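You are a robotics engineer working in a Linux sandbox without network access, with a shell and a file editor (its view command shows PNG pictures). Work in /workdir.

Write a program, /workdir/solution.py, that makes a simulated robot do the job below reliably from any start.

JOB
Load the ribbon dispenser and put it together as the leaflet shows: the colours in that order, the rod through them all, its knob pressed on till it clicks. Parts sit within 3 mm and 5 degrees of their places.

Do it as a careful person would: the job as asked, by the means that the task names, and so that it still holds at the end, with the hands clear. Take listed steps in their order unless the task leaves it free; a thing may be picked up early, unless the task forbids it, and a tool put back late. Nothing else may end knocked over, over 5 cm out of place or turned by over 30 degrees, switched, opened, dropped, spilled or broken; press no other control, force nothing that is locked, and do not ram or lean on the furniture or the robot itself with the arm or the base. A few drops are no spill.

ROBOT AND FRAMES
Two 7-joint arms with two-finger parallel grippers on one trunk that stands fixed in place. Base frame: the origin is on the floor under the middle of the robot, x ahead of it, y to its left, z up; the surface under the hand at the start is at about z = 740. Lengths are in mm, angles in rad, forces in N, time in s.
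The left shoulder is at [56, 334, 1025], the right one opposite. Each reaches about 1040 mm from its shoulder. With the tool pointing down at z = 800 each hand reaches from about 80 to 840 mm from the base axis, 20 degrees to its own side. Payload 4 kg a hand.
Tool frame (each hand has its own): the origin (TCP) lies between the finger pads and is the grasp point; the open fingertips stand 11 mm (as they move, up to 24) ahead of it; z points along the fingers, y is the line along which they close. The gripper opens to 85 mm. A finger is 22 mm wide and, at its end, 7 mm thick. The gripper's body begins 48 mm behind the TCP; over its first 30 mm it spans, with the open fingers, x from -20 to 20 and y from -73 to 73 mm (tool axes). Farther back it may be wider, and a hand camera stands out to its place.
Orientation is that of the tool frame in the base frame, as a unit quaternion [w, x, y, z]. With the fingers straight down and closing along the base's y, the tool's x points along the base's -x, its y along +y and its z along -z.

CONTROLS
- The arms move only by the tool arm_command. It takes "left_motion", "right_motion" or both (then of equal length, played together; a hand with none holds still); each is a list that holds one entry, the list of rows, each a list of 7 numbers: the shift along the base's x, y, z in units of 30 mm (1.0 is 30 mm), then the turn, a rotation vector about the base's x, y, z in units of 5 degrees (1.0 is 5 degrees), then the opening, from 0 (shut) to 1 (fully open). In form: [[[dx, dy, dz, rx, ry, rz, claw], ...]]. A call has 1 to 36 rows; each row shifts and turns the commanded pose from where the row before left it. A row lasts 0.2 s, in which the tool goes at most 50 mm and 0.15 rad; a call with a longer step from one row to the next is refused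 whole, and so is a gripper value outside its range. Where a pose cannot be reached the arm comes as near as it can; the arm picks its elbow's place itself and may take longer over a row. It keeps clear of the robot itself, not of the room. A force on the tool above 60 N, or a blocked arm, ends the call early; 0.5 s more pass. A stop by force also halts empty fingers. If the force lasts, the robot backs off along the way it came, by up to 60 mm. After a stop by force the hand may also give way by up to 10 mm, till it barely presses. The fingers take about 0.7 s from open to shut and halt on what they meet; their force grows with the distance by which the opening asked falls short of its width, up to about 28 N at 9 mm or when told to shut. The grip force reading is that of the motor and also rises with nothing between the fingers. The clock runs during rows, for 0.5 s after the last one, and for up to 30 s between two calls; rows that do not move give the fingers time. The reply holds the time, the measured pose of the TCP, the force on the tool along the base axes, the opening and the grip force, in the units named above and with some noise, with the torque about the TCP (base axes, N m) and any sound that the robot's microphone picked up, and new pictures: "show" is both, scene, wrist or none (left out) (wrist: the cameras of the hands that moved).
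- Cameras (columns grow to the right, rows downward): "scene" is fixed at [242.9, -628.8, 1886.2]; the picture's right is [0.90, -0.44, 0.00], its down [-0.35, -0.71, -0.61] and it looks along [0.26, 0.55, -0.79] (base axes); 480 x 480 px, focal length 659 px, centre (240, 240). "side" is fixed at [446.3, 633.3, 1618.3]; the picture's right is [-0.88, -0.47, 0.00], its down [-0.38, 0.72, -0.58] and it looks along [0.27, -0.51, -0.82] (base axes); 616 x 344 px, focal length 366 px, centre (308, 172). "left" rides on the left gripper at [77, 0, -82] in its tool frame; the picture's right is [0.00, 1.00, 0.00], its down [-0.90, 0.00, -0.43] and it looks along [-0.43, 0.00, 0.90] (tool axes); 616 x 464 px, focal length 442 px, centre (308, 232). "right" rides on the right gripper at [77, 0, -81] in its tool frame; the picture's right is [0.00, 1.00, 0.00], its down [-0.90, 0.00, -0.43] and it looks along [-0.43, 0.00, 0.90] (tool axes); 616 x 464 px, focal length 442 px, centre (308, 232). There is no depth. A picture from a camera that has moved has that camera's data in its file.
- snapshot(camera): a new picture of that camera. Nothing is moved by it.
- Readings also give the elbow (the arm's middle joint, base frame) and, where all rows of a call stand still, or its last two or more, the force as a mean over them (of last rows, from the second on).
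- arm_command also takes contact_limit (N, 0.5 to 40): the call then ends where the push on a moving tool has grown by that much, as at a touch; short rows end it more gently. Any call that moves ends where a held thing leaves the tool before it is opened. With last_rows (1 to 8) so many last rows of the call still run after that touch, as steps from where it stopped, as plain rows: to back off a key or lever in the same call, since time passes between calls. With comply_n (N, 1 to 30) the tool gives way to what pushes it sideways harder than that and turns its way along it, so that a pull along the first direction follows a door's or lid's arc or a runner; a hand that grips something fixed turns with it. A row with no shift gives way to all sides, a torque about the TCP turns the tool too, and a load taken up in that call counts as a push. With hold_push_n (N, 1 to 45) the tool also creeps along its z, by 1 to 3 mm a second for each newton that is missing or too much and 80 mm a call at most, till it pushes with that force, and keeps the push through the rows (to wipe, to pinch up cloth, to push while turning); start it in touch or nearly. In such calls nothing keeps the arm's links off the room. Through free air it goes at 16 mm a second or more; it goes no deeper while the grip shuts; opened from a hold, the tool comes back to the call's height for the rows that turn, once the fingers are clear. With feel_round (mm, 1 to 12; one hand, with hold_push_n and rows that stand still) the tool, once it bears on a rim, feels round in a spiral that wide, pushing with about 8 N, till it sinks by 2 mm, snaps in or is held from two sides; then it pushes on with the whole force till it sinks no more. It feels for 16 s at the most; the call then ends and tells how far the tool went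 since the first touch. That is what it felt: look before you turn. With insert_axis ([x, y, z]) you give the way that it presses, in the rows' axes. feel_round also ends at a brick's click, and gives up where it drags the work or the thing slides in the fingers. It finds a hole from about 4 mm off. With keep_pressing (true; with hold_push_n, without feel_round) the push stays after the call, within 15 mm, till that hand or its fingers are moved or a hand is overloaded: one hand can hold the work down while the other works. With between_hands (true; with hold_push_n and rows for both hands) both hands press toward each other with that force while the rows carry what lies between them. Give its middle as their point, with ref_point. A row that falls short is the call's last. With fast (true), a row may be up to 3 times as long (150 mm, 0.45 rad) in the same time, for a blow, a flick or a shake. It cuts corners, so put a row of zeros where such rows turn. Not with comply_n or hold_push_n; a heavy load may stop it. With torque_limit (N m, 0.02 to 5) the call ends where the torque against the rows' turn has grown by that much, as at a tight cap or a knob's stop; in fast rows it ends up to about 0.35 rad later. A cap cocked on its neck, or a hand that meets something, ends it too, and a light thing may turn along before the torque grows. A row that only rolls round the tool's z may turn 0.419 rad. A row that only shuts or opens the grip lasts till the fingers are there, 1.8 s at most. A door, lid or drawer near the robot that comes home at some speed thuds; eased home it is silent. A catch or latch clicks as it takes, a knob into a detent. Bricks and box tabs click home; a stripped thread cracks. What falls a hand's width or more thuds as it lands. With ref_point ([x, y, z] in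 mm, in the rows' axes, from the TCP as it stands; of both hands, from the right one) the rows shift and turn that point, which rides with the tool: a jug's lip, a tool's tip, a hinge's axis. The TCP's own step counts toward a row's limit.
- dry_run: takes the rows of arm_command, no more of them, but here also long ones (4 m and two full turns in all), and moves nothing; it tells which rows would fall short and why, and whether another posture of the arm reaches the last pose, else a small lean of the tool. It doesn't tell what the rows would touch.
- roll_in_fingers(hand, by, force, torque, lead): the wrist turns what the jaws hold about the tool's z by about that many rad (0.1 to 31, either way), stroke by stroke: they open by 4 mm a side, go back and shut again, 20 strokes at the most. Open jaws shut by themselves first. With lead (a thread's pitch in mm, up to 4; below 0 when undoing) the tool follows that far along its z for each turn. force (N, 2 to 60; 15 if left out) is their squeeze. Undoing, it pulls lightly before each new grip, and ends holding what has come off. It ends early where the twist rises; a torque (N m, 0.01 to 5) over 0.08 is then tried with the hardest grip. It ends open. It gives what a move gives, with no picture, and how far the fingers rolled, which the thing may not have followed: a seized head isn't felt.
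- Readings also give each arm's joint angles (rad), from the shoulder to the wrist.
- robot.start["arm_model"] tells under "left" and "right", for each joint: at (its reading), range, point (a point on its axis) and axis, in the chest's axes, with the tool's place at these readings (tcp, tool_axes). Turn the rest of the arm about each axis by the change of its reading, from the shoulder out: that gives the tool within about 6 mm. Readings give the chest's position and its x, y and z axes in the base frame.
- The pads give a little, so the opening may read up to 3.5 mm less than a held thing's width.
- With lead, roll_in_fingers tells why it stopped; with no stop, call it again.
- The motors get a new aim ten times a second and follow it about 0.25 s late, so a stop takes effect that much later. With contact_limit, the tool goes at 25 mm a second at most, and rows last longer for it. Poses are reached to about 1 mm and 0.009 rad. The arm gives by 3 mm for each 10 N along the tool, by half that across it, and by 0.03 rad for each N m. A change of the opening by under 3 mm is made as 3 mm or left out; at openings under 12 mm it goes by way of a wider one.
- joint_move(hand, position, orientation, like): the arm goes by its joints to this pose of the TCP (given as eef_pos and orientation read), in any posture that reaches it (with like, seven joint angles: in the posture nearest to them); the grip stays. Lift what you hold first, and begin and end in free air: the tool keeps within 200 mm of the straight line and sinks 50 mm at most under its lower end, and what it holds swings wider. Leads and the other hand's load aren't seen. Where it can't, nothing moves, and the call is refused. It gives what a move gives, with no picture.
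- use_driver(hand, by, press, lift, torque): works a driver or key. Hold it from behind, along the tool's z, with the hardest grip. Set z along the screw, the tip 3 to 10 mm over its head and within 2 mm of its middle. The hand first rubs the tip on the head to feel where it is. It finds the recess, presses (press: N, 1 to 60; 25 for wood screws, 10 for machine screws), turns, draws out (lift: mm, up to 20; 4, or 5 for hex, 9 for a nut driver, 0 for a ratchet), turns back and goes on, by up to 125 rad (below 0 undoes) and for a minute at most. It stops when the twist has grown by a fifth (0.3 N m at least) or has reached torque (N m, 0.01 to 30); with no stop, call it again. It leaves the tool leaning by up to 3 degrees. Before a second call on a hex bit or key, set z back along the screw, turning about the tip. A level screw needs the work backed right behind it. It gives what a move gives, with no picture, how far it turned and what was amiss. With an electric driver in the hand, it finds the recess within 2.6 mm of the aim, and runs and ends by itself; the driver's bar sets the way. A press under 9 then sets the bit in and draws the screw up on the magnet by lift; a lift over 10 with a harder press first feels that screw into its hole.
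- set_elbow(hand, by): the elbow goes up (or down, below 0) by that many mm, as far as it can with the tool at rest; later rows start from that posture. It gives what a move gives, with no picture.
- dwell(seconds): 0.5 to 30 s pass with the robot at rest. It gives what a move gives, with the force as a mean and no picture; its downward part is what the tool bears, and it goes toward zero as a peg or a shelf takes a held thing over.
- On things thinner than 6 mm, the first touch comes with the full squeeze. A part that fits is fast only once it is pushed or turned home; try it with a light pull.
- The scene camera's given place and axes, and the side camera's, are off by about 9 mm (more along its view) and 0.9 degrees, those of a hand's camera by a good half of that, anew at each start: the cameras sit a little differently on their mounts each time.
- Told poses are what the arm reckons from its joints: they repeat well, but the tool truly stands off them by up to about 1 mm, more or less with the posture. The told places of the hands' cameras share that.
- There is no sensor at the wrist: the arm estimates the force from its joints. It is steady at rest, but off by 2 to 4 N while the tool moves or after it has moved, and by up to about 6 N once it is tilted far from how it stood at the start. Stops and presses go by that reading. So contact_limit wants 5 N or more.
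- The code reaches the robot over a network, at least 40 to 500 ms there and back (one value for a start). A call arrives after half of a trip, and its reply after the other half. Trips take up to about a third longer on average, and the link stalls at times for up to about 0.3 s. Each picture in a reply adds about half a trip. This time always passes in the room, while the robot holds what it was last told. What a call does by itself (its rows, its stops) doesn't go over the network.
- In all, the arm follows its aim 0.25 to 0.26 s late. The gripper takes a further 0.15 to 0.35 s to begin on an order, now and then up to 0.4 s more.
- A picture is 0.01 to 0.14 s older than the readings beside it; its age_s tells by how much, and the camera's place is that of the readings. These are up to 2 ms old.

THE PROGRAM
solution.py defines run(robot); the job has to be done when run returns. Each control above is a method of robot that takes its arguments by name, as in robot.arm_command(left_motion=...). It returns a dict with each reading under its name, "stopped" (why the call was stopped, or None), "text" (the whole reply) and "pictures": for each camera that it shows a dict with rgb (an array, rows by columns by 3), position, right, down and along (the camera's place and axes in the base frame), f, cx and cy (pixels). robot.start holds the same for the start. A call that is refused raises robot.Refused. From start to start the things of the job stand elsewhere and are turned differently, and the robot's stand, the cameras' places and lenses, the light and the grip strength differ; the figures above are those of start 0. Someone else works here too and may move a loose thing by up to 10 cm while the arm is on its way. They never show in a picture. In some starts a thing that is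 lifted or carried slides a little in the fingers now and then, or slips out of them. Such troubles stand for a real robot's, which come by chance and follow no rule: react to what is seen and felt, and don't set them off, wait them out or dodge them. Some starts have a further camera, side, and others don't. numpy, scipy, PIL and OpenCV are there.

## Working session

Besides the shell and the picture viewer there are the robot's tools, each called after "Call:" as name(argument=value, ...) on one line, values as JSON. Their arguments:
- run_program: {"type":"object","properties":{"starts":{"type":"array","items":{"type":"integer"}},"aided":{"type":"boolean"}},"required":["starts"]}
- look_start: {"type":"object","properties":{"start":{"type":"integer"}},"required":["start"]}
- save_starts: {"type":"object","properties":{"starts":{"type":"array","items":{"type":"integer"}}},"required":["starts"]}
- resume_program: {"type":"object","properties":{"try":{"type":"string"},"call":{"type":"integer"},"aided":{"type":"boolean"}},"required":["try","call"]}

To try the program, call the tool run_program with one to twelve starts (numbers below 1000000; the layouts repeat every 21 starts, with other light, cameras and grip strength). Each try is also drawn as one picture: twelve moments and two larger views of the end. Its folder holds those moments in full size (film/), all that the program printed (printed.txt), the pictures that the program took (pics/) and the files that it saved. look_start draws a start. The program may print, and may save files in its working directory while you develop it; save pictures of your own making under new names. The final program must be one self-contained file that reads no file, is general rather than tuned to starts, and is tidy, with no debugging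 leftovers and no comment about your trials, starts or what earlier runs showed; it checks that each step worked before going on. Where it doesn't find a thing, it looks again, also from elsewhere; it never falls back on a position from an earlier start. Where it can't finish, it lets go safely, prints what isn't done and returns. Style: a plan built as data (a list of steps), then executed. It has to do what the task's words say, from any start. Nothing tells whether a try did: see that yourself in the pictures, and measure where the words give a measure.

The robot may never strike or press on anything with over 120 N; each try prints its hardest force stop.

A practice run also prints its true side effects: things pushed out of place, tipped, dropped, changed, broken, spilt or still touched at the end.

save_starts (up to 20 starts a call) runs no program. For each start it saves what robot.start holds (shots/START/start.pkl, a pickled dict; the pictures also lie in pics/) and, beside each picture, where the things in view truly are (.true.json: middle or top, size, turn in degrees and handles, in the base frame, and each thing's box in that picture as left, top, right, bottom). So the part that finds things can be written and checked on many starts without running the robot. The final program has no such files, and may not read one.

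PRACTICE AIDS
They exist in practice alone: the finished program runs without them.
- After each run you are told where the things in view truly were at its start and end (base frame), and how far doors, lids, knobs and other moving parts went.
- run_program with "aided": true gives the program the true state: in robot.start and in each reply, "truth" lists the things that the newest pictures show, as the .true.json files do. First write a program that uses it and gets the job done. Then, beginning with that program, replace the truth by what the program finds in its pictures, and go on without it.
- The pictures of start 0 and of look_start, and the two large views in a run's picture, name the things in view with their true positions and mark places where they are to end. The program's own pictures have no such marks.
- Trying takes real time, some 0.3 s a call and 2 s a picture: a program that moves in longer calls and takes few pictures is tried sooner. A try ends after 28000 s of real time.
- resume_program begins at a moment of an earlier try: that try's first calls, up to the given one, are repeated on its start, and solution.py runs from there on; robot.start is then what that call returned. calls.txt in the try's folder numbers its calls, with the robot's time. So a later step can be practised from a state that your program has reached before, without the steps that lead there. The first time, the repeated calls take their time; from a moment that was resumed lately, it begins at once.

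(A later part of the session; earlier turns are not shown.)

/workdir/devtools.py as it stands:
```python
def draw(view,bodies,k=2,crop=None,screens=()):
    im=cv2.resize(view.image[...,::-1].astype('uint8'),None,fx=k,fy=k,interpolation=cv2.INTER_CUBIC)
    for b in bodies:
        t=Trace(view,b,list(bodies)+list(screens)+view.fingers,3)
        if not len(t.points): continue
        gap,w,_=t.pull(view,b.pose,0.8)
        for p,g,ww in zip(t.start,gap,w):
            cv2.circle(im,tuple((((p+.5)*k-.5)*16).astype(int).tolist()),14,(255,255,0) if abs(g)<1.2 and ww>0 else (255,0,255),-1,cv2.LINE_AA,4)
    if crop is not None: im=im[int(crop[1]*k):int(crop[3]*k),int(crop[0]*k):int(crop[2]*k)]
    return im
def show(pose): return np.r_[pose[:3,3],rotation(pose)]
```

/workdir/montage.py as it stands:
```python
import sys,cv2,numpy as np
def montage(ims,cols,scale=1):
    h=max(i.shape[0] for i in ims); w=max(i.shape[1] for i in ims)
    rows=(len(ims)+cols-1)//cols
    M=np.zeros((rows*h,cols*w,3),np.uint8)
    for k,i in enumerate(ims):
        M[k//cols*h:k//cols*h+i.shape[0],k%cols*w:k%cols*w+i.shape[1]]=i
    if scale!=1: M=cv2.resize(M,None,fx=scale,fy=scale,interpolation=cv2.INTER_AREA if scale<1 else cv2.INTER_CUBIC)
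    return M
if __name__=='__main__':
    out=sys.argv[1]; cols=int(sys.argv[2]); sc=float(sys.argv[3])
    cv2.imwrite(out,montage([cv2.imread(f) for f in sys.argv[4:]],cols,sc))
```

View /workdir/v/k.png

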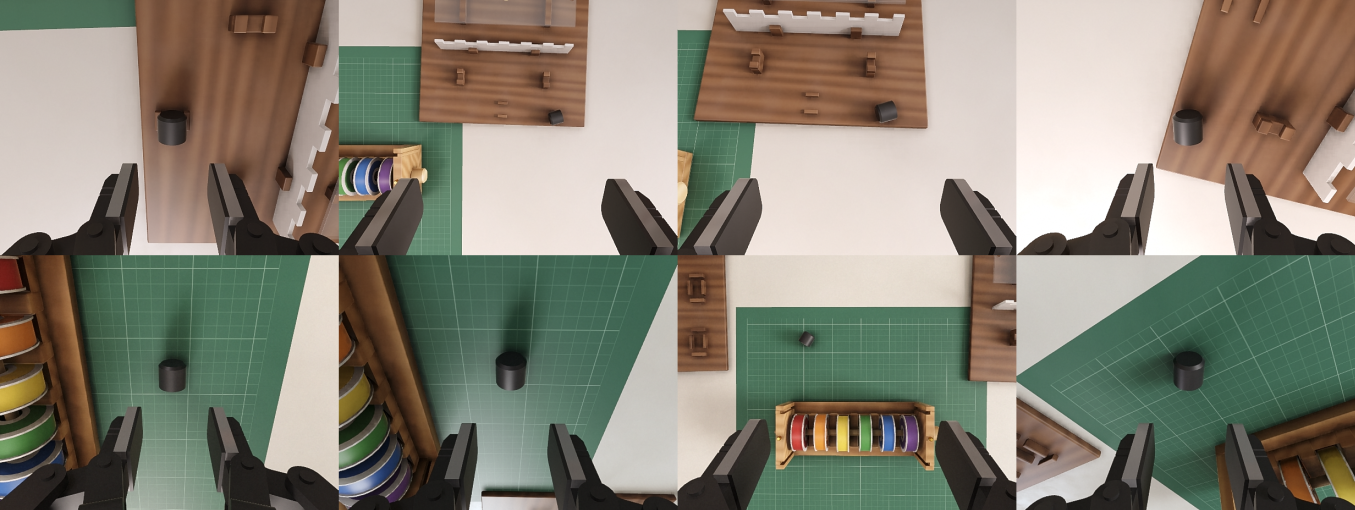

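Call:
run_program(starts=[42,43,44,45,46,47,48,49,50,51,52,53])

```text
start 42: the program ran to its end; ended at 544 s after 265 calls; force stops 0; side effects: none; picture: runs/051_start42/film.png
truly, at the start (base frame, mm): dispenser frame middle [683.0, 108.0, 782.0], turned -94.0 degrees; ribbon reel middle [710.0, 387.0, 777.0], turned 169.0 degrees; ribbon reel middle [607.0, 341.0, 777.0], turned 169.0 degrees; ribbon reel middle [697.0, 323.0, 777.0], turned 169.0 degrees; ribbon reel middle [632.0, 469.0, 777.0], turned 169.0 degrees; ribbon reel middle [722.0, 451.0, 777.0], turned 169.0 degrees; ribbon reel middle [619.0, 405.0, 777.0], turned 169.0 degrees; back panel middle [791.0, 371.0, 781.0], turned -101.0 degrees; notched guide middle [705.0, -192.0, 766.0], turned -93.0 degrees; reel rod middle [656.0, -189.0, 764.0], turned -3.0 degrees; dispenser lid middle [788.0, -196.0, 773.0], turned -93.0 degrees; end knob middle [605.0, -186.0, 759.0], turned 177.0 degrees; reel rack middle [693.0, 390.0, 752.0], turned -101.0 degrees
truly, at the end (base frame, mm): dispenser frame middle [498.0, -2.0, 782.0], turned -90.0 degrees; ribbon reel middle [498.0, 84.0, 781.0], turned -180.0 degrees; ribbon reel middle [498.0, 50.0, 781.0], turned -180.0 degrees; ribbon reel middle [498.0, 15.0, 781.0], turned -180.0 degrees; ribbon reel middle [498.0, -18.0, 781.0], turned -180.0 degrees; ribbon reel middle [498.0, -52.0, 781.0], turned -180.0 degrees; ribbon reel middle [499.0, -87.0, 781.0], turned -180.0 degrees; back panel middle [535.0, -2.0, 785.0], turned -90.0 degrees; notched guide middle [461.0, -2.0, 770.0], turned -90.0 degrees; reel rod middle [498.0, -5.0, 780.0], turned 0.0 degrees; dispenser lid middle [498.0, -1.0, 831.0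], turned -90.0 degrees; end knob middle [497.0, 123.0, 780.0], turned -180.0 degrees; reel rack middle [693.0, 390.0, 752.0], turned -101.0 degrees; rod board middle [710.0, -192.0, 752.0], turned -93.0 degrees
The dispenser is loaded and put together.

start 43: the program ran to its end; ended at 543 s after 265 calls; force stops 0; side effects: none; picture: runs/051_start43/film.png
truly, at the start (base frame, mm): dispenser frame middle [695.0, -12.0, 782.0], turned -124.0 degrees; ribbon reel middle [717.0, 301.0, 777.0], turned 170.0 degrees; ribbon reel middle [615.0, 253.0, 777.0], turned 170.0 degrees; ribbon reel middle [706.0, 237.0, 777.0], turned 170.0 degrees; ribbon reel middle [638.0, 381.0, 777.0], turned 170.0 degrees; ribbon reel middle [729.0, 365.0, 777.0], turned 170.0 degrees; ribbon reel middle [627.0, 317.0, 777.0], turned 170.0 degrees; back panel middle [799.0, 286.0, 781.0], turned -100.0 degrees; notched guide middle [705.0, -325.0, 766.0], turned -90.0 degrees; reel rod middle [656.0, -325.0, 764.0], turned 0.0 degrees; dispenser lid middle [788.0, -325.0, 773.0], turned -90.0 degrees; end knob middle [605.0, -325.0, 759.0], turned 180.0 degrees; reel rack middle [700.0, 304.0, 752.0], turned -100.0 degrees
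truly, at the end (base frame, mm): dispenser frame middle [501.0, 0.0, 782.0], turned -91.0 degrees; ribbon reel middle [502.0, 84.0, 781.0], turned -1.0 degrees; ribbon reel middle [502.0, 51.0, 781.0], turned -1.0 degrees; ribbon reel middle [502.0, 17.0, 781.0], turned 0.0 degrees; ribbon reel middle [502.0, -17.0, 781.0], turned -1.0 degrees; ribbon reel middle [500.0, -51.0, 781.0], turned -1.0 degrees; ribbon reel middle [500.0, -84.0, 781.0], turned 179.0 degrees; back panel middle [538.0, 0.0, 785.0], turned -91.0 degrees; notched guide middle [464.0, 0.0, 770.0], turned -91.0 degrees; reel rod middle [501.0, -4.0, 780.0], turned -1.0 degrees; dispenser lid middle [500.0, 0.0, 831.0], turned -91.0 degrees; end knob middle [503.0, 125.0, 780.0], turned 179.0 degrees; reel rack middle [700.0, 304.0, 752.0], turned -100.0 degrees; rod board middle [710.0, -325.0, 752.0], turned -90.0 degrees
The dispenser is loaded and put together.

start 44: the program ran to its end; ended at 708 s after 309 calls; force stops 0; side effects: none; picture: runs/051_start44/film.png
truly, at the start (base frame, mm): dispenser frame middle [741.0, 151.0, 782.0], turned -62.0 degrees; ribbon reel middle [745.0, 481.0, 777.0], turned -163.0 degrees; ribbon reel middle [677.0, 391.0, 777.0], turned -163.0 degrees; ribbon reel middle [765.0, 419.0, 777.0], turned -163.0 degrees; ribbon reel middle [638.0, 515.0, 777.0], turned -163.0 degrees; ribbon reel middle [726.0, 543.0, 777.0], turned -163.0 degrees; ribbon reel middle [657.0, 453.0, 777.0], turned -163.0 degrees; back panel middle [824.0, 505.0, 781.0], turned -73.0 degrees; notched guide middle [755.0, -175.0, 766.0], turned -90.0 degrees; reel rod middle [706.0, -175.0, 764.0], turned 0.0 degrees; dispenser lid middle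 [838.0, -175.0, 773.0], turned -90.0 degrees; end knob middle [655.0, -175.0, 759.0], turned 180.0 degrees; reel rack middle [729.0, 476.0, 752.0], turned -73.0 degrees
truly, at the end (base frame, mm): dispenser frame middle [499.0, -4.0, 782.0], turned -90.0 degrees; ribbon reel middle [499.0, 81.0, 781.0], turned -179.0 degrees; ribbon reel middle [499.0, 47.0, 781.0], turned -180.0 degrees; ribbon reel middle [499.0, 13.0, 781.0], turned -180.0 degrees; ribbon reel middle [499.0, -20.0, 781.0], turned 0.0 degrees; ribbon reel middle [499.0, -55.0, 781.0], turned 0.0 degrees; ribbon reel middle [499.0, -89.0, 781.0], turned 0.0 degrees; back panel middle [536.0, -4.0, 785.0], turned -90.0 degrees; notched guide middle [462.0, -5.0, 770.0], turned -90.0 degrees; reel rod middle [499.0, -7.0, 780.0], turned 0.0 degrees; dispenser lid middle [499.0, -4.0, 831.0], turned -90.0 degrees; end knob middle [498.0, 121.0, 780.0], turned -180.0 degrees; reel rack middle [728.0, 476.0, 752.0], turned -72.0 degrees
stand the frame on the mat: the frame slipped out of the fingers
The dispenser is loaded and put together.

start 45: the program ran to its end; ended at 674 s after 291 calls; force stops 0; side effects: none; picture: runs/051_start45/film.png
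truly, at the start (base frame, mm): dispenser frame middle [703.0, 107.0, 782.0], turned -71.0 degrees; ribbon reel middle [756.0, 447.0, 777.0], turned -169.0 degrees; ribbon reel middle [679.0, 365.0, 777.0], turned -169.0 degrees; ribbon reel middle [769.0, 383.0, 777.0], turned -169.0 degrees; ribbon reel middle [654.0, 493.0, 777.0], turned -169.0 degrees; ribbon reel middle [744.0, 511.0, 777.0], turned -169.0 degrees; ribbon reel middle [666.0, 429.0, 777.0], turned -169.0 degrees; back panel middle [838.0, 463.0, 781.0], turned -79.0 degrees; notched guide middle [755.0, -175.0, 766.0], turned -90.0 degrees; reel rod middle [706.0, -175.0, 764.0], turned 0.0 degrees; dispenser lid middle [838.0, -175.0, 773.0], turned -90.0 degrees; end knob middle [655.0, -175.0, 759.0], turned 180.0 degrees
truly, at the end (base frame, mm): dispenser frame middle [503.0, -5.0, 782.0], turned -90.0 degrees; ribbon reel middle [503.0, 80.0, 781.0], turned -180.0 degrees; ribbon reel middle [503.0, 46.0, 781.0], turned 0.0 degrees; ribbon reel middle [502.0, 12.0, 781.0], turned -180.0 degrees; ribbon reel middle [504.0, -23.0, 781.0], turned 0.0 degrees; ribbon reel middle [503.0, -57.0, 781.0], turned 0.0 degrees; ribbon reel middle [503.0, -90.0, 781.0], turned 0.0 degrees; back panel middle [540.0, -5.0, 785.0], turned -90.0 degrees; notched guide middle [466.0, -6.0, 770.0], turned -90.0 degrees; reel rod middle [503.0, -9.0, 780.0], turned 0.0 degrees; dispenser lid middle [504.0, -5.0, 831.0], turned -90.0 degrees; end knob middle [502.0, 120.0, 780.0], turned 0.0 degrees; reel rack middle [741.0, 444.0, 752.0], turned -79.0 degrees
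stand the frame on the mat: the frame is not where it was
The dispenser is loaded and put together.

start 46: the program ran to its end; ended at 933 s after 366 calls; force stops 0; side effects: none; picture: runs/051_start46/film.png
truly, at the start (base frame, mm): dispenser frame middle [749.0, 155.0, 782.0], turned -66.0 degrees; ribbon reel middle [741.0, 469.0, 777.0], turned 175.0 degrees; ribbon reel middle [644.0, 412.0, 777.0], turned 175.0 degrees; ribbon reel middle [735.0, 404.0, 777.0], turned 175.0 degrees; ribbon reel middle [655.0, 542.0, 777.0], turned 175.0 degrees; ribbon reel middle [747.0, 533.0, 777.0], turned 175.0 degrees; ribbon reel middle [649.0, 477.0, 777.0], turned 175.0 degrees; back panel middle [824.0, 461.0, 781.0], turned -95.0 degrees; notched guide middle [758.0, -182.0, 766.0], turned -88.0 degrees; reel rod middle [708.0, -183.0, 764.0], turned 2.0 degrees; dispenser lid middle [841.0, -179.0, 773.0], turned -88.0 degrees; end knob middle [657.0, -185.0, 759.0], turned -178.0 degrees; reel rack middle [724.0, 470.0, 752.0], turned -95.0 degrees
truly, at the end (base frame, mm): dispenser frame middle [484.0, -10.0, 782.0], turned -89.0 degrees; ribbon reel middle [483.0, 75.0, 781.0], turned -180.0 degrees; ribbon reel middle [484.0, 40.0, 781.0], turned -179.0 degrees; ribbon reel middle [484.0, 6.0, 781.0], turned -179.0 degrees; ribbon reel middle [485.0, -27.0, 781.0], turned -179.0 degrees; ribbon reel middle [485.0, -61.0, 781.0], turned -179.0 degrees; ribbon reel middle [486.0, -96.0, 781.0], turned -179.0 degrees; back panel middle [520.0, -10.0, 785.0], turned -89.0 degrees; notched guide middle [446.0, -10.0, 770.0], turned -89.0 degrees; reel rod middle [483.0, -14.0, 780.0], turned 1.0 degrees; dispenser lid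 middle [484.0, -11.0, 831.0], turned -90.0 degrees; end knob middle [482.0, 115.0, 780.0], turned 1.0 degrees; reel rack middle [723.0, 472.0, 752.0], turned -95.0 degrees
truly, parts that move: brown shipping carton back bottom flap turns from 90 (shut) to 0 (open) degrees: 0 at the start, 0 to 0 on the way, 0 at the end
slot in the back panel: the panel does not sit in its place
slot in the back panel: the panel is not between the fingers
put the lid on: the lid is not where it was
The dispenser is loaded and put together.

start 47: the program ran to its end; ended at 683 s after 291 calls; force stops 0; side effects: none; picture: runs/051_start47/film.png
truly, at the start (base frame, mm): dispenser frame middle [685.0, 54.0, 782.0], turned -110.0 degrees; ribbon reel middle [745.0, 355.0, 777.0], turned 174.0 degrees; ribbon reel middle [647.0, 300.0, 777.0], turned 174.0 degrees; ribbon reel middle [738.0, 290.0, 777.0], turned 174.0 degrees; ribbon reel middle [661.0, 429.0, 777.0], turned 174.0 degrees; ribbon reel middle [752.0, 419.0, 777.0], turned 174.0 degrees; ribbon reel middle [654.0, 365.0, 777.0], turned 174.0 degrees; back panel middle [828.0, 346.0, 781.0], turned -96.0 degrees; notched guide middle [758.0, -285.0, 766.0], turned -89.0 degrees; reel rod middle [708.0, -286.0, 764.0], turned 1.0 degrees; dispenser lid middle [841.0, -283.0, 773.0], turned -89.0 degrees; end knob middle [658.0, -287.0, 759.0], turned -179.0 degrees; reel rack middle [728.0, 357.0, 752.0], turned -96.0 degrees
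truly, at the end (base frame, mm): dispenser frame middle [499.0, -7.0, 782.0], turned -90.0 degrees; ribbon reel middle [500.0, 78.0, 781.0], turned -180.0 degrees; ribbon reel middle [498.0, 45.0, 781.0], turned 0.0 degrees; ribbon reel middle [500.0, 9.0, 781.0], turned 0.0 degrees; ribbon reel middle [500.0, -24.0, 781.0], turned 0.0 degrees; ribbon reel middle [499.0, -58.0, 781.0], turned -180.0 degrees; ribbon reel middle [499.0, -92.0, 781.0], turned 0.0 degrees; back panel middle [536.0, -7.0, 785.0], turned -90.0 degrees; notched guide middle [462.0, -8.0, 770.0], turned -90.0 degrees; reel rod middle [499.0, -11.0, 780.0], turned 0.0 degrees; dispenser lid middle [499.0, -7.0, 831.0], turned -90.0 degrees; end knob middle [498.0, 118.0, 780.0], turned -180.0 degrees; reel rack middle [729.0, 356.0, 752.0], turned -96.0 degrees; rod board middle [762.0, -285.0, 752.0], turned -89.0 degrees
slot in the guide: the guide slipped out of the fingers
The dispenser is loaded and put together.

start 48: the program ran to its end; ended at 629 s after 267 calls; force stops 0; side effects: none; picture: runs/051_start48/film.png
truly, at the start (base frame, mm): dispenser frame middle [649.0, -44.0, 782.0], turned -73.0 degrees; ribbon reel middle [692.0, 226.0, 777.0], turned 178.0 degrees; ribbon reel middle [598.0, 164.0, 777.0], turned 178.0 degrees; ribbon reel middle [690.0, 161.0, 777.0], turned 178.0 degrees; ribbon reel middle [603.0, 294.0, 777.0], turned 178.0 degrees; ribbon reel middle [695.0, 291.0, 777.0], turned 178.0 degrees; ribbon reel middle [600.0, 229.0, 777.0], turned 178.0 degrees; back panel middle [775.0, 222.0, 781.0], turned -92.0 degrees; notched guide middle [709.0, -356.0, 766.0], turned -91.0 degrees; reel rod middle [659.0, -355.0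, 764.0], turned -1.0 degrees; dispenser lid middle [792.0, -358.0, 773.0], turned -91.0 degrees; end knob middle [608.0, -354.0, 759.0], turned 179.0 degrees; reel rack middle [675.0, 226.0, 752.0], turned -92.0 degrees; rod board middle [714.0, -357.0, 752.0], turned -91.0 degrees
truly, at the end (base frame, mm): dispenser frame middle [503.0, -48.0, 782.0], turned -90.0 degrees; ribbon reel middle [503.0, 37.0, 781.0], turned 0.0 degrees; ribbon reel middle [503.0, 3.0, 781.0], turned 0.0 degrees; ribbon reel middle [504.0, -32.0, 781.0], turned 0.0 degrees; ribbon reel middle [504.0, -66.0, 781.0], turned 0.0 degrees; ribbon reel middle [503.0, -99.0, 781.0], turned 0.0 degrees; ribbon reel middle [503.0, -133.0, 781.0], turned -180.0 degrees; back panel middle [540.0, -48.0, 785.0], turned -90.0 degrees; notched guide middle [467.0, -49.0, 770.0], turned -90.0 degrees; reel rod middle [503.0, -52.0, 780.0], turned 0.0 degrees; dispenser lid middle [504.0, -47.0, 831.0], turned -90.0 degrees; end knob middle [502.0, 77.0, 780.0], turned 0.0 degrees; reel rack middle [675.0, 227.0, 752.0], turned -92.0 degrees; rod board middle [714.0, -357.0, 752.0], turned -91.0 degrees
The dispenser is loaded and put together.

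start 49: the program ran to its end; ended at 645 s after 290 calls; force stops 0; side effects: none; picture: runs/051_start49/film.png
truly, at the start (base frame, mm): dispenser frame middle [686.0, 93.0, 782.0], turned -93.0 degrees; ribbon reel middle [694.0, 460.0, 777.0], turned -163.0 degrees; ribbon reel middle [626.0, 371.0, 777.0], turned -163.0 degrees; ribbon reel middle [713.0, 398.0, 777.0], turned -163.0 degrees; ribbon reel middle [587.0, 495.0, 777.0], turned -163.0 degrees; ribbon reel middle [675.0, 522.0, 777.0], turned -163.0 degrees; ribbon reel middle [606.0, 433.0, 777.0], turned -163.0 degrees; back panel middle [773.0, 485.0, 781.0], turned -73.0 degrees; notched guide middle [707.0, -191.0, 766.0], turned -91.0 degrees; reel rod middle [658.0, -190.0, 764.0], turned -1.0 degrees; dispenser lid middle [790.0, -193.0, 773.0], turned -91.0 degrees; end knob middle [607.0, -188.0, 759.0], turned 179.0 degrees; reel rack middle [678.0, 455.0, 752.0], turned -73.0 degrees; rod board middle [712.0, -191.0, 752.0], turned -91.0 degrees
truly, at the end (base frame, mm): dispenser frame middle [497.0, -9.0, 782.0], turned -90.0 degrees; ribbon reel middle [498.0, 75.0, 781.0], turned -180.0 degrees; ribbon reel middle [497.0, 42.0, 781.0], turned 0.0 degrees; ribbon reel middle [497.0, 8.0, 781.0], turned 0.0 degrees; ribbon reel middle [498.0, -26.0, 781.0], turned 0.0 degrees; ribbon reel middle [497.0, -61.0, 781.0], turned 0.0 degrees; ribbon reel middle [497.0, -94.0, 781.0], turned 180.0 degrees; back panel middle [534.0, -8.0, 785.0], turned -90.0 degrees; notched guide middle [461.0, -11.0, 770.0], turned -90.0 degrees; reel rod middle [497.0, -13.0, 780.0], turned 0.0 degrees; dispenser lid middle [497.0, -10.0, 831.0], turned -90.0 degrees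; end knob middle [497.0, 115.0, 780.0], turned 0.0 degrees; reel rack middle [678.0, 455.0, 752.0], turned -73.0 degrees; rod board middle [714.0, -191.0, 752.0], turned -91.0 degrees
stand the frame on the mat: the frame is not where it was
The dispenser is loaded and put together.

start 50: the program ran to its end; ended at 600 s after 264 calls; force stops 0; side effects: none; picture: runs/051_start50/film.png
truly, at the start (base frame, mm): dispenser frame middle [636.0, 54.0, 782.0], turned -87.0 degrees; ribbon reel middle [646.0, 412.0, 777.0], turned 177.0 degrees; ribbon reel middle [550.0, 352.0, 777.0], turned 177.0 degrees; ribbon reel middle [642.0, 347.0, 777.0], turned 177.0 degrees; ribbon reel middle [558.0, 482.0, 777.0], turned 177.0 degrees; ribbon reel middle [650.0, 477.0, 777.0], turned 177.0 degrees; ribbon reel middle [554.0, 417.0, 777.0], turned 177.0 degrees; back panel middle [729.0, 407.0, 781.0], turned -93.0 degrees; notched guide middle [655.0, -225.0, 766.0], turned -90.0 degrees; reel rod middle [606.0, -225.0, 764.0], turned 0.0 degrees; dispenser lid middle [738.0, -225.0, 773.0], turned -90.0 degrees; end knob middle [555.0, -225.0, 759.0], turned 180.0 degrees; rod board middle [660.0, -225.0, 752.0], turned -90.0 degrees; reel rack middle [629.0, 413.0, 752.0], turned -93.0 degrees
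truly, at the end (base frame, mm): dispenser frame middle [450.0, -17.0, 782.0], turned -89.0 degrees; ribbon reel middle [448.0, 69.0, 781.0], turned -179.0 degrees; ribbon reel middle [450.0, 34.0, 781.0], turned -179.0 degrees; ribbon reel middle [450.0, 1.0, 781.0], turned 1.0 degrees; ribbon reel middle [451.0, -34.0, 781.0], turned -180.0 degrees; ribbon reel middle [450.0, -68.0, 781.0], turned -179.0 degrees; ribbon reel middle [452.0, -101.0, 781.0], turned -179.0 degrees; back panel middle [487.0, -16.0, 785.0], turned -89.0 degrees; notched guide middle [413.0, -18.0, 770.0], turned -89.0 degrees; reel rod middle [449.0, -21.0, 780.0], turned 1.0 degrees; dispenser lid middle [451.0, -18.0, 831.0], turned -89.0 degrees; end knob middle [448.0, 108.0, 780.0], turned -179.0 degrees; reel rack middle [629.0, 413.0, 752.0], turned -93.0 degrees; rod board middle [660.0, -225.0, 752.0], turned -90.0 degrees
The dispenser is loaded and put together.

start 51: the program ran to its end; ended at 668 s after 272 calls; force stops 0; side effects: none; picture: runs/051_start51/film.png
truly, at the start (base frame, mm): dispenser frame middle [642.0, -38.0, 782.0], turned -114.0 degrees; ribbon reel middle [696.0, 295.0, 777.0], turned 179.0 degrees; ribbon reel middle [603.0, 232.0, 777.0], turned 179.0 degrees; ribbon reel middle [695.0, 230.0, 777.0], turned 179.0 degrees; ribbon reel middle [605.0, 362.0, 777.0], turned 179.0 degrees; ribbon reel middle [697.0, 360.0, 777.0], turned 179.0 degrees; ribbon reel middle [604.0, 297.0, 777.0], turned 179.0 degrees; back panel middle [779.0, 294.0, 781.0], turned -91.0 degrees; notched guide middle [705.0, -325.0, 766.0], turned -90.0 degrees; reel rod middle [656.0, -325.0, 764.0], turned 0.0 degrees; dispenser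 lid middle [788.0, -325.0, 773.0], turned -90.0 degrees; end knob middle [605.0, -325.0, 759.0], turned 180.0 degrees; reel rack middle [679.0, 296.0, 752.0], turned -91.0 degrees
truly, at the end (base frame, mm): dispenser frame middle [497.0, 0.0, 782.0], turned -90.0 degrees; ribbon reel middle [498.0, 84.0, 781.0], turned 180.0 degrees; ribbon reel middle [498.0, 51.0, 781.0], turned 179.0 degrees; ribbon reel middle [497.0, 16.0, 781.0], turned -180.0 degrees; ribbon reel middle [498.0, -18.0, 781.0], turned 0.0 degrees; ribbon reel middle [497.0, -51.0, 781.0], turned 180.0 degrees; ribbon reel middle [497.0, -86.0, 781.0], turned 180.0 degrees; back panel middle [533.0, 0.0, 785.0], turned -90.0 degrees; notched guide middle [460.0, -1.0, 770.0], turned -90.0 degrees; reel rod middle [497.0, -4.0, 780.0], turned 0.0 degrees; dispenser lid middle [496.0, 0.0, 831.0], turned -90.0 degrees; end knob middle [498.0, 125.0, 780.0], turned 180.0 degrees; reel rack middle [679.0, 296.0, 752.0], turned -91.0 degrees; rod board middle [709.0, -325.0, 752.0], turned -90.0 degrees
put the lid on: the lid slipped out of the fingers
The dispenser is loaded and put together.

start 52: the program ran to its end; ended at 725 s after 280 calls; force stops 0; side effects: none; picture: runs/051_start52/film.png
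truly, at the start (base frame, mm): dispenser frame middle [651.0, 13.0, 782.0], turned -101.0 degrees; ribbon reel middle [718.0, 319.0, 777.0], turned -175.0 degrees; ribbon reel middle [632.0, 246.0, 777.0], turned -175.0 degrees; ribbon reel middle [724.0, 254.0, 777.0], turned -175.0 degrees; ribbon reel middle [621.0, 376.0, 777.0], turned -175.0 degrees; ribbon reel middle [713.0, 384.0, 777.0], turned -175.0 degrees; ribbon reel middle [627.0, 311.0, 777.0], turned -175.0 degrees; back panel middle [801.0, 326.0, 781.0], turned -85.0 degrees; notched guide middle [705.0, -325.0, 766.0], turned -90.0 degrees; reel rod middle [656.0, -325.0, 764.0], turned 0.0 degrees; dispenser lid middle [788.0, -325.0, 773.0], turned -90.0 degrees; end knob middle [605.0, -325.0, 759.0], turned 180.0 degrees; reel rack middle [701.0, 317.0, 752.0], turned -85.0 degrees; rod board middle [710.0, -325.0, 752.0], turned -90.0 degrees
truly, at the end (base frame, mm): dispenser frame middle [501.0, -1.0, 782.0], turned -90.0 degrees; ribbon reel middle [501.0, 85.0, 781.0], turned -180.0 degrees; ribbon reel middle [501.0, 51.0, 781.0], turned 180.0 degrees; ribbon reel middle [501.0, 16.0, 781.0], turned 0.0 degrees; ribbon reel middle [501.0, -18.0, 781.0], turned -180.0 degrees; ribbon reel middle [500.0, -52.0, 781.0], turned 0.0 degrees; ribbon reel middle [501.0, -85.0, 781.0], turned 180.0 degrees; back panel middle [537.0, -1.0, 785.0], turned -90.0 degrees; notched guide middle [464.0, -1.0, 770.0], turned -90.0 degrees; reel rod middle [500.0, -4.0, 780.0], turned 0.0 degrees; dispenser lid middle [500.0, 0.0, 831.0], turned -90.0 degrees; end knob middle [500.0, 124.0, 780.0], turned 0.0 degrees; reel rack middle [702.0, 318.0, 752.0], turned -85.0 degrees; rod board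 middle [712.0, -325.0, 752.0], turned -90.0 degrees
press the knob on: the knob is not between the fingers
The dispenser is loaded and put together.

start 53: the program ran to its end; ended at 555 s after 260 calls; force stops 0; side effects: none; picture: runs/051_start53/film.png
truly, at the start (base frame, mm): dispenser frame middle [695.0, 71.0, 782.0], turned -113.0 degrees; ribbon reel middle [753.0, 368.0, 777.0], turned -172.0 degrees; ribbon reel middle [671.0, 291.0, 777.0], turned -172.0 degrees; ribbon reel middle [762.0, 304.0, 777.0], turned -172.0 degrees; ribbon reel middle [653.0, 420.0, 777.0], turned -172.0 degrees; ribbon reel middle [744.0, 433.0, 777.0], turned -172.0 degrees; ribbon reel middle [662.0, 356.0, 777.0], turned -172.0 degrees; back panel middle [835.0, 379.0, 781.0], turned -82.0 degrees; notched guide middle [758.0, -249.0, 766.0], turned -90.0 degrees; reel rod middle [708.0, -249.0, 764.0], turned 0.0 degrees; dispenser lid middle [841.0, -249.0, 773.0], turned -90.0 degrees; end knob middle [657.0, -249.0, 759.0], turned 180.0 degrees; reel rack middle [736.0, 366.0, 752.0], turned -82.0 degrees
truly, at the end (base frame, mm): dispenser frame middle [501.0, -2.0, 782.0], turned -90.0 degrees; ribbon reel middle [500.0, 83.0, 781.0], turned -180.0 degrees; ribbon reel middle [501.0, 49.0, 781.0], turned -180.0 degrees; ribbon reel middle [502.0, 15.0, 781.0], turned -180.0 degrees; ribbon reel middle [502.0, -19.0, 781.0], turned -180.0 degrees; ribbon reel middle [502.0, -53.0, 781.0], turned 1.0 degrees; ribbon reel middle [501.0, -87.0, 781.0], turned 1.0 degrees; back panel middle [537.0, -2.0, 785.0], turned -90.0 degrees; notched guide middle [464.0, -3.0, 770.0], turned -90.0 degrees; reel rod middle [500.0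, -5.0, 780.0], turned 0.0 degrees; dispenser lid middle [501.0, -2.0, 831.0], turned -89.0 degrees; end knob middle [500.0, 123.0, 780.0], turned -180.0 degrees; reel rack middle [736.0, 366.0, 752.0], turned -82.0 degrees; rod board middle [763.0, -249.0, 752.0], turned -90.0 degrees
The dispenser is loaded and put together.
```

```bash
cd /workdir && ls runs/051_start46/pics/*.png | xargs -n1 basename | tail -45 | tr '\n' ' '; ls runs/051_start46/film
```

```text
241_left.png 249_left.png 253_left.png 260_right.png 262_right.png 265_right.png 269_right.png 274_right.png 279_right.png 282_left.png 285_left.png 288_right.png 290_right.png 298_left.png 307_right.png 309_right.png 311_right.png 314_right.png 316_right.png 318_right.png 320_right.png 323_right.png 325_right.png 328_left.png 330_left.png 335_left.png 337_left.png 345_right.png 347_right.png 351_right.png 355_right.png 359_right.png 363_right.png 366_left.png 374_left.png 377_right.png 381_right.png 383_right.png 385_right.png 387_right.png 390_right.png 396_left.png 400_left.png 408_left.png 410_left.png 00_0s.png
01_34s.png
02_96s.png
03_121s.png
04_153s.png
05_199s.png
06_280s.png
07_356s.png
08_442s.png
09_547s.png
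10_794s.png
11_933s.png
```

View /workdir/runs/051_start46/film.png

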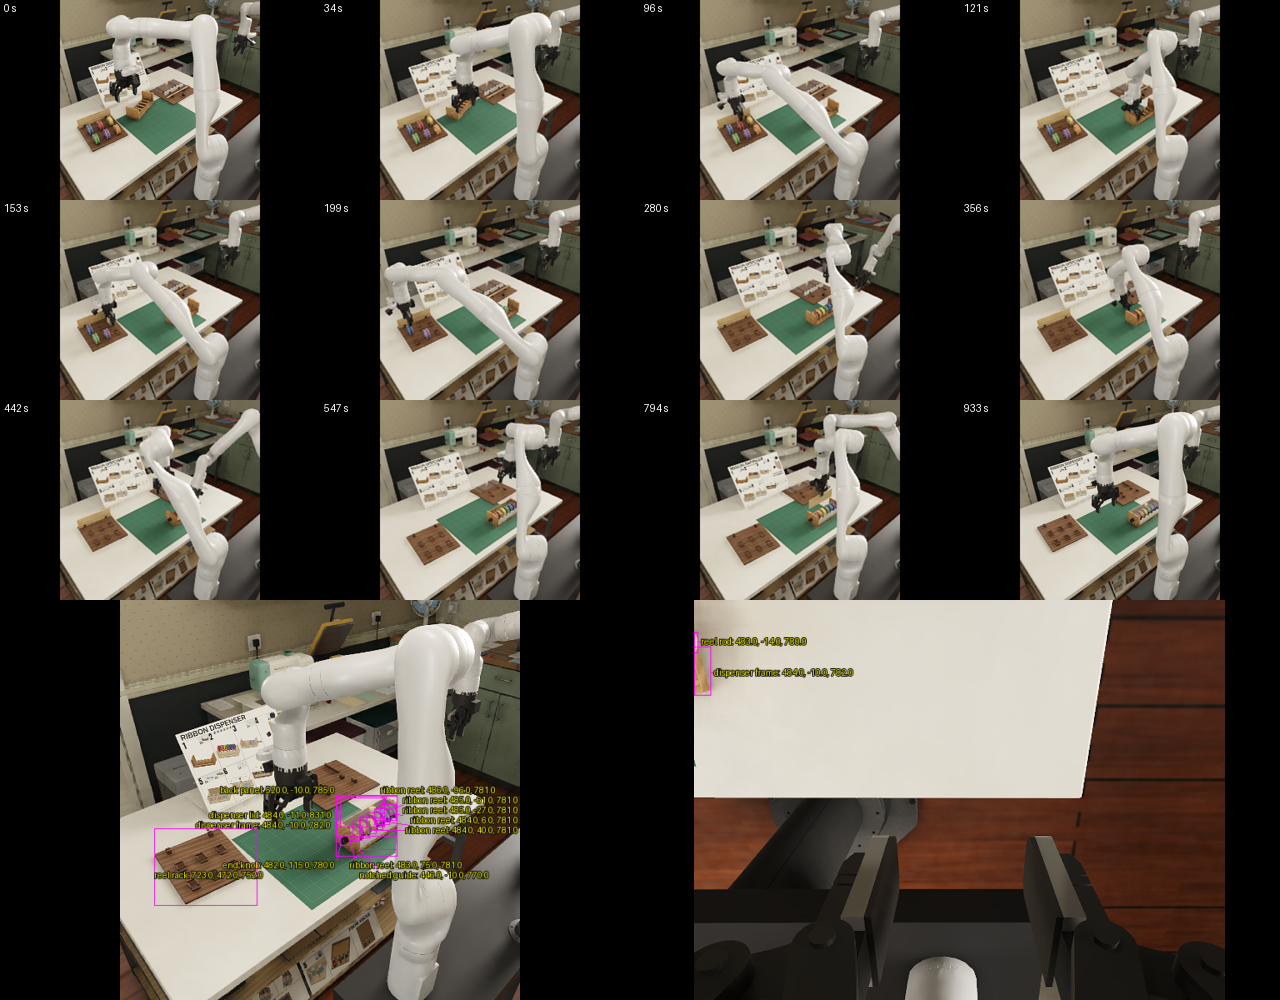

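```bash
cd /workdir && a=runs/051_start46/pics; python montage.py v/k.png 4 0.6 $a/260_right.png $a/262_right.png $a/265_right.png $a/269_right.png $a/274_right.png $a/279_right.png $a/282_left.png $a/285_left.png $a/288_right.png $a/290_right.png $a/298_left.png $a/307_right.png $a/309_right.png $a/311_right.png $a/325_right.png $a/328_left.png
```

```text
(no output)
```

View /workdir/v/k.png

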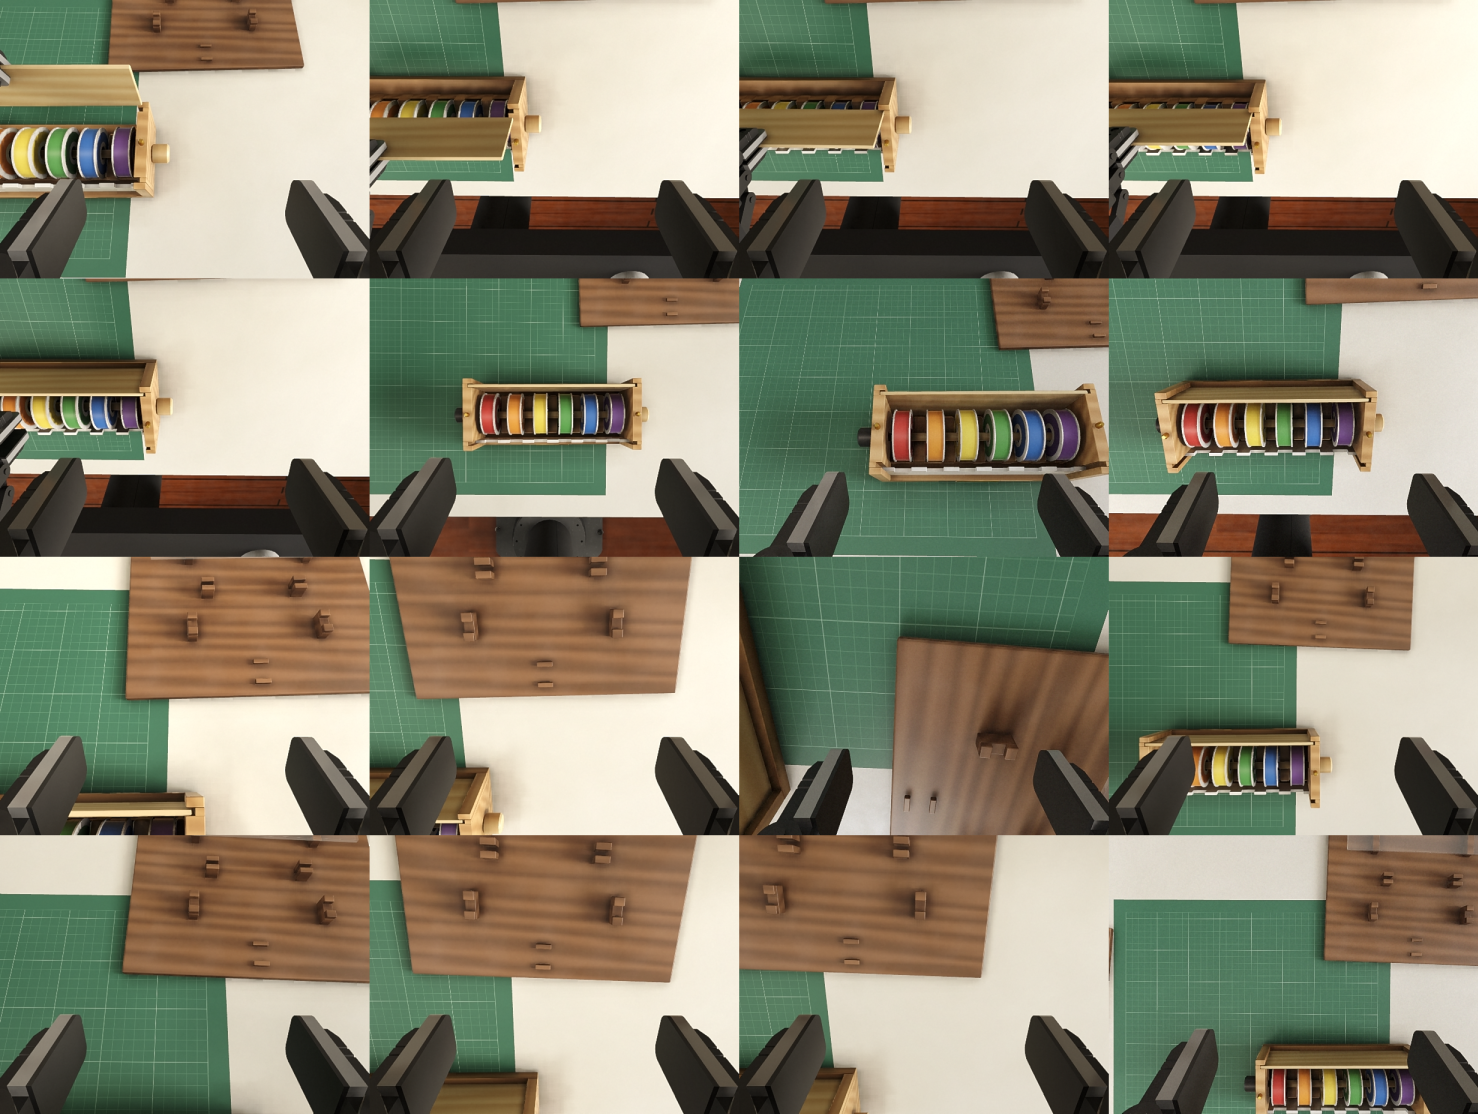

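```bash
cd /workdir && cat dev.py && cat devhook.py && a=runs/051_start46/pics; python montage.py v/k.png 4 0.6 $a/330_left.png $a/335_left.png $a/337_left.png $a/345_right.png $a/347_right.png $a/351_right.png $a/355_right.png $a/359_right.png $a/363_right.png $a/366_left.png $a/377_right.png $a/381_right.png; sed -n 225,330p runs/051_start46/calls.txt | tr '\n' ';'
```

```text
import pickle,sys,json,time,glob
import numpy as np
np.set_printoptions(suppress=True,linewidth=200,precision=2)
for f in sorted(glob.glob('/workdir/src/*.py')): exec(compile(open(f).read(),f,'exec'))
from montage import montage
_vi=View.__init__
View.__init__=lambda s,p,o,m,t=None:_vi(s,p,o,m,t if t is not None else p.get('told',MOUNT))
exec(open('/workdir/devtools.py').read())
WH={'032_start26':np.array([245,246,247.])}
def load(run): return pickle.load(open('/workdir/runs/%s/shots.pkl'%run,'rb'))
def views_of(run):
    d=pickle.load(open('/workdir/runs/%s/dev.pkl'%run,'rb')); files=sorted((f for f in glob.glob('/workdir/runs/%s/pics/*.png'%run) if not f.split('/')[-1].startswith('000')),key=lambda f:int(f.split('/')[-1].split('_')[0]))
    top=max(p[0] for p in d['pics']); files=files[len(files)-top:] if len(files)>=top else ['/workdir/runs/%s/f%03d.jpg'%(run,k+1) for k in range(top)]
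    out={}
    class L(dict):
        def __missing__(s,n):
            _,rec,op,me,drawn=[p for p in d['pics'] if p[0]==n][0]
            if np.shape(me)==(6,): me=MOUNT@nudge(me)
            v=View({**rec,'rgb':cv2.imread(files[n-1])[...,::-1]},op,me); v.white=rec.get('white',WH.get(run,v.white)); v.drawn=dict(drawn); s[n]=v; return v
    r=L(); r.states=d['states']; return r
def st_parts(V,step):
    st=[v for k,v in V.states.items() if step in k][0][2]; P=make_parts()
    for n,p in P.items(): p.__dict__.update(st['parts'][n]); p.on=P.get(st['parts'][n].get('on'))
    return P


# ================= development hook (not part of the final program)
import time as _t, pickle as _p, traceback as _tb, zlib as _z, base64 as _b
np.set_printoptions(suppress=True,linewidth=220,precision=2)
_NAMES={}; _LOG=[]; _N=dict(calls=0,pics=0,clock=0); _PICS=[]
def log(*a): _LOG.append(' '.join(str(x) for x in a))
class _Rec:
    def __init__(s,r): s.r=r; s.start=r.start; s.Refused=r.Refused
    def __getattr__(s,n):
        f=getattr(s.r,n)
        def call(**k):
            r=f(**k); _N['calls']+=1
            if n=='snapshot':
                _N['pics']+=1
                if r.get('truth'): _N['truth']=r['truth']
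                return r
            _N['clock']=r.get('clock',0)
            extra=[l for l in r['text'].split('\n') if not l.startswith(('left','right','chest','clock')) and l.strip() and not l.startswith('stops so')]
            for h in ('left','right'):
                if h+'_motion' in k or k.get('hand')==h:
                    rows=np.array(k[h+'_motion'][0]) if h+'_motion' in k else np.zeros((0,7))
                    log('    c%d t%.0f %s n%d d%s r%s'%(_N['calls'],_N['clock'],h[0],len(rows),(rows[:,:3].sum(0)*30).round(1),(rows[:,3:6].sum(0)*5).round(1)),'@',r[h+'_eef_pos'],'F',r[h+'_wrist_force'],'T',r[h+'_torque'],'o',r[h+'_opening'],'J',np.round(r[h+'_joint angles'],1)[[0,1,2,4,6]].tolist(),{a:b for a,b in k.items() if not a.endswith('motion') and a not in ('show','like','orientation','position','hand')} or '',[e[:150] for e in extra] or '')
            return r
        return call
_fit_best=fit_best
def fit_best(views,body,guesses,freedom,screens=(),needed=0.6,doubt=0):
    old=body.pose; ok=_fit_best(views,body,guesses,freedom,screens,needed,doubt); body.name=getattr(body,'name',None) or _NAMES.get(id(body.shape),'?')
    d=inv(old)@body.pose if old is not None and body.pose is not None else SAME
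    log('  fit p%d'%_N['pics'],getattr(body,'name','?'),'OK' if ok else 'FAIL','m%.2f n%d'%(body.match,body.seen),show(body.pose) if body.pose is not None else None,'moved',show(d))
    for v in views:
        if body.pose is not None: v.drawn=[b for b in getattr(v,'drawn',[]) if b[0] is not body]+[(body,body.pose,[Body(s.shape,s.pose) for s in screens])]
    return ok
_view=Hand.view; _last=[]
def _flush(keep=0):
    for n,v,rec in _last[:max(0,len(_last)-keep)]:
        im=v.raw[...,::-1].copy()
        for b,pose,scr in getattr(v,'drawn',[]):
            t=Trace(v,Body(b.shape,pose),[Body(b.shape,pose),*scr,*v.fingers],3)
            if len(t.points):
                gap,w,_=t.pull(v,pose,0.8)
                for p,g,ww in zip(t.start.round().astype(int),gap,w): im[p[1],p[0]]=(255,255,0) if abs(g)<1.2 and ww>0 else (255,0,255)
        cv2.imwrite('f%03d.jpg'%n,im,[cv2.IMWRITE_JPEG_QUALITY,95])
        rec['white']=v.white; _PICS.append((n,rec,v.opening,v.mount,[(getattr(b,'name','?'),pose) for b,pose,_ in getattr(v,'drawn',[])]))
    del _last[:max(0,len(_last)-keep)]
_View=View
class View(_View):
    def __init__(s,picture,*a): _View.__init__(s,picture,*a); s.opening,s.mount=a[:2]; s.raw=np.asarray(picture['rgb']); s.rec={k:x for k,x in picture.items() if k!='rgb'}|{'told':a[2]}
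def _v(self):
    if _N['pics']>MAXPICS: raise RuntimeError('too many pictures')
    _flush(1); v=_view(self); log('  view p%d'%_N['pics'],self.name[0],'told',self.told_mount[:3,3],'bias',self.bias,'off aim',np.r_[(v.tool-self.aim)[:3,3],rotation(v.tool@inv(self.aim))]); _last.append((_N['pics'],v,v.rec)); return v
Hand.view=_v
def _state(job):
    parts={n:{k:v for k,v in p.__dict__.items() if k in ('pose','pivot','home')}|dict(on=p.on and p.on.name) for n,p in job.parts.items()}
    hands=[({k:v for k,v in h.__dict__.items() if k in ('aim','claw','bias','mount','told_mount','whites','hold','width','makeshift')},h.load and h.load.name) for h in job.hands]
    return dict(parts=parts,hands=hands,lost=job.lost and job.lost.name,job={k:v for k,v in job.__dict__.items() if isinstance(v,(np.ndarray,float,int))})
def _restore(job,st):
    allp=job.parts
    for n,d in st['parts'].items(): allp[n].__dict__.update(d); allp[n].on=allp.get(d['on'])
    for h,(d,l) in zip(job.hands,st['hands']): h.__dict__.update(d); h.load=allp[l] if l else None
    job.__dict__.update(st['job']); job.lost=allp.get(st.get('lost'))
_make_plan=make_plan; _STATES={}; MAXPICS=170; RESUME=None; STOP=None
def make_plan(job):
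    plan=_make_plan(job); _NAMES.update({id(p.shape):p.name for p in job.parts.values()})
    if RESUME:
        name,calls,st=_p.loads(_z.decompress(_b.b64decode(RESUME))); _restore(job,st); _N['calls']=calls
        plan=plan[[name.split('#')[0] in s[0] for s in plan].index(True):]
        if '#' in name: _N['recover']=True
    if STOP: plan=plan[:[STOP in s[0] for s in plan].index(True)+1]
    def wrap(name,f):
        def g(*a):
            log('== %s (call %d, t%.0f)'%(name,_N['calls'],_N['clock'])); _STATES.setdefault(name,(name,_N['calls'],_state(job))); _N['step']=name
            if _N.pop('recover',0): raise Trouble('resumed')
            try: return f(*a)
            except Trouble as e:
                log('!! TROUBLE',e); print('[p%d c%d]'%(_N['pics'],_N['calls']),end=' '); raise
        return g
    return [(s[0],wrap(s[0],s[1]),*s[2:]) for s in plan]
_mo=Job.make_out
def _mo2(job,part,views,pose,shifts,needed):
    ok=_mo(job,part,views,pose,shifts,needed); b=Body(part.shape,part.pose if ok else pose); fit(views,b,slack(0.01,0.01),job.screens(part,b.pose))
    log('  out p%d'%_N['pics'],part.name,'OK' if ok else 'FAIL','m%.2f n%d'%(b.match,b.seen),'mid',place(b.pose,b.shape.middle).round(),'z-row',b.pose[2,:3],'yaw %.0f'%heading(b.pose))
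    for v in views:
        if ok: v.drawn=[x for x in getattr(v,'drawn',[]) if x[0] is not part]+[(part,part.pose,[])]
    return ok
Job.make_out=_mo2
_recover=Job.recover
def _rc(job,let_go):
    name='%s#%d'%(_N['step'],_N['calls']); log('== recover',name); _STATES.setdefault(name,(name,_N['calls'],_state(job)))
    try: _recover(job,let_go)
    except Trouble as e: log('!! TROUBLE',e); print('[rec p%d c%d]'%(_N['pics'],_N['calls']),end=' '); raise
Job.recover=_rc
_run=run
def run(robot):
    t=_t.time()
    try: _run(_Rec(robot))
    except Exception as e: log(_tb.format_exc()); print('EXC',repr(e)[:200])
    finally:
        _flush(); open('log.txt','w').write('\n'.join(_LOG)); _p.dump(dict(states=_STATES,pics=_PICS),open('dev.pkl','wb'))
        print('calls %d pics %d clock %.0f real %.0f'%(_N['calls'],_N['pics'],_N['clock'],_t.time()-t))
def show(pose): return np.r_[pose[:3,3],rotation(pose)]

# forced drops for practice: DROPS={start-independent list}
DROPS=[]
_carry=Job.carry
def _c(job,hand,goal,height):
    part=hand.load
    for d in DROPS:
        if d[0] in part.name:
            d[2]-=1
            if d[2]>=0: continue
            DROPS.remove(d); share=d[1]
            back,pose=inv(hand.hold),part.pose
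            poses=[hand.aim,*hand.path(hand.aim,raised(pose,height)@back,15)]; n=len(poses)
            poses+=hand.path(poses[-1],raised(goal,height)@back,30)
            k=int(n*(1+share)) if share<0 else n+int(share*(len(poses)-n-1))
            rows=[np.r_[(b-a)[:3,3]/30,rotation(b@inv(a))/5,0 if i<k-2 else min(1,(hand.width+12)/85)].tolist() for i,(a,b) in enumerate(pairwise(poses[:k+2]))]
            hand.reply=hand.robot.arm_command(**{hand.name+'_motion':[rows[:36]]},show='none'); hand.aim=hand.tool; part.pose=hand.tool@hand.hold
            log('FORCED DROP',part.name,share); hand.claw=0
            raise Trouble('was dropped on purpose at %.2f'%share,hand.forget_load())
    return _carry(job,hand,goal,height)
Job.carry=_c
225 500.9 s arm_command;226 503.5 s arm_command;227 503.6 s snapshot;228 505.4 s arm_command;229 510.6 s arm_command;230 511.5 s arm_command;231 511.6 s snapshot;232 516.0 s arm_command;233 518.2 s arm_command;234 519.9 s arm_command;235 520.1 s snapshot;236 521.5 s arm_command;237 522.4 s arm_command;238 526.0 s arm_command;239 528.1 s arm_command;240 528.2 s snapshot;241 539.6 s arm_command;242 544.0 s arm_command;243 544.2 s snapshot;244 546.9 s arm_command;245 547.1 s snapshot;246 568.5 s arm_command;247 572.1 s arm_command;248 572.2 s snapshot;249 575.3 s arm_command;250 575.4 s snapshot;251 591.6 s arm_command;252 594.2 s arm_command;253 597.3 s arm_command;254 598.4 s arm_command;255 601.4 s arm_command;256 606.2 s arm_command;257 606.3 s snapshot;258 610.9 s arm_command;259 616.6 s arm_command;260 620.1 s arm_command;261 621.5 s arm_command;262 622.3 s arm_command;263 626.0 s arm_command;264 629.7 s arm_command;265 629.8 s snapshot;266 652.6 s arm_command;267 652.7 s snapshot;268 655.5 s arm_command;269 655.7 s snapshot;270 673.4 s arm_command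;271 673.5 s snapshot;272 676.2 s arm_command;273 676.4 s snapshot;274 694.0 s arm_command;275 694.2 s snapshot;276 697.1 s arm_command;277 697.3 s snapshot;278 711.8 s arm_command;279 712.0 s snapshot;280 714.9 s arm_command;281 715.0 s snapshot;282 726.5 s arm_command;283 729.7 s arm_command;284 729.9 s snapshot;285 747.1 s arm_command;286 747.3 s snapshot;287 748.3 s arm_command;288 754.2 s joint_move;289 757.3 s arm_command;290 757.5 s snapshot;291 772.8 s arm_command;292 773.0 s snapshot;293 777.0 s arm_command;294 778.3 s arm_command;295 780.1 s arm_command;296 781.2 s arm_command;297 782.1 s arm_command;298 786.5 s joint_move;299 790.3 s arm_command;300 790.5 s snapshot;301 793.9 s arm_command;302 794.0 s snapshot;303 796.3 s arm_command;304 798.2 s arm_command;305 798.3 s snapshot;306 800.6 s arm_command;307 804.7 s arm_command;308 805.6 s arm_command;309 805.7 s snapshot;310 809.3 s arm_command;311 816.3 s arm_command;312 817.2 s arm_command;313 817.4 s snapshot;314 822.1 s arm_command;315 824.5 s arm_command;316 826.2 s arm_command;317 826.4 s snapshot;318 829.4 s arm_command;319 834.0 s arm_command;320 834.2 s snapshot;321 838.2 s arm_command;322 839.5 s arm_command;323 844.1 s arm_command;324 846.1 s arm_command;325 847.1 s arm_command;326 849.2 s arm_command;327 849.4 s snapshot;328 852.4 s arm_command;329 856.6 s arm_command;330 856.8 s snapshot;
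```

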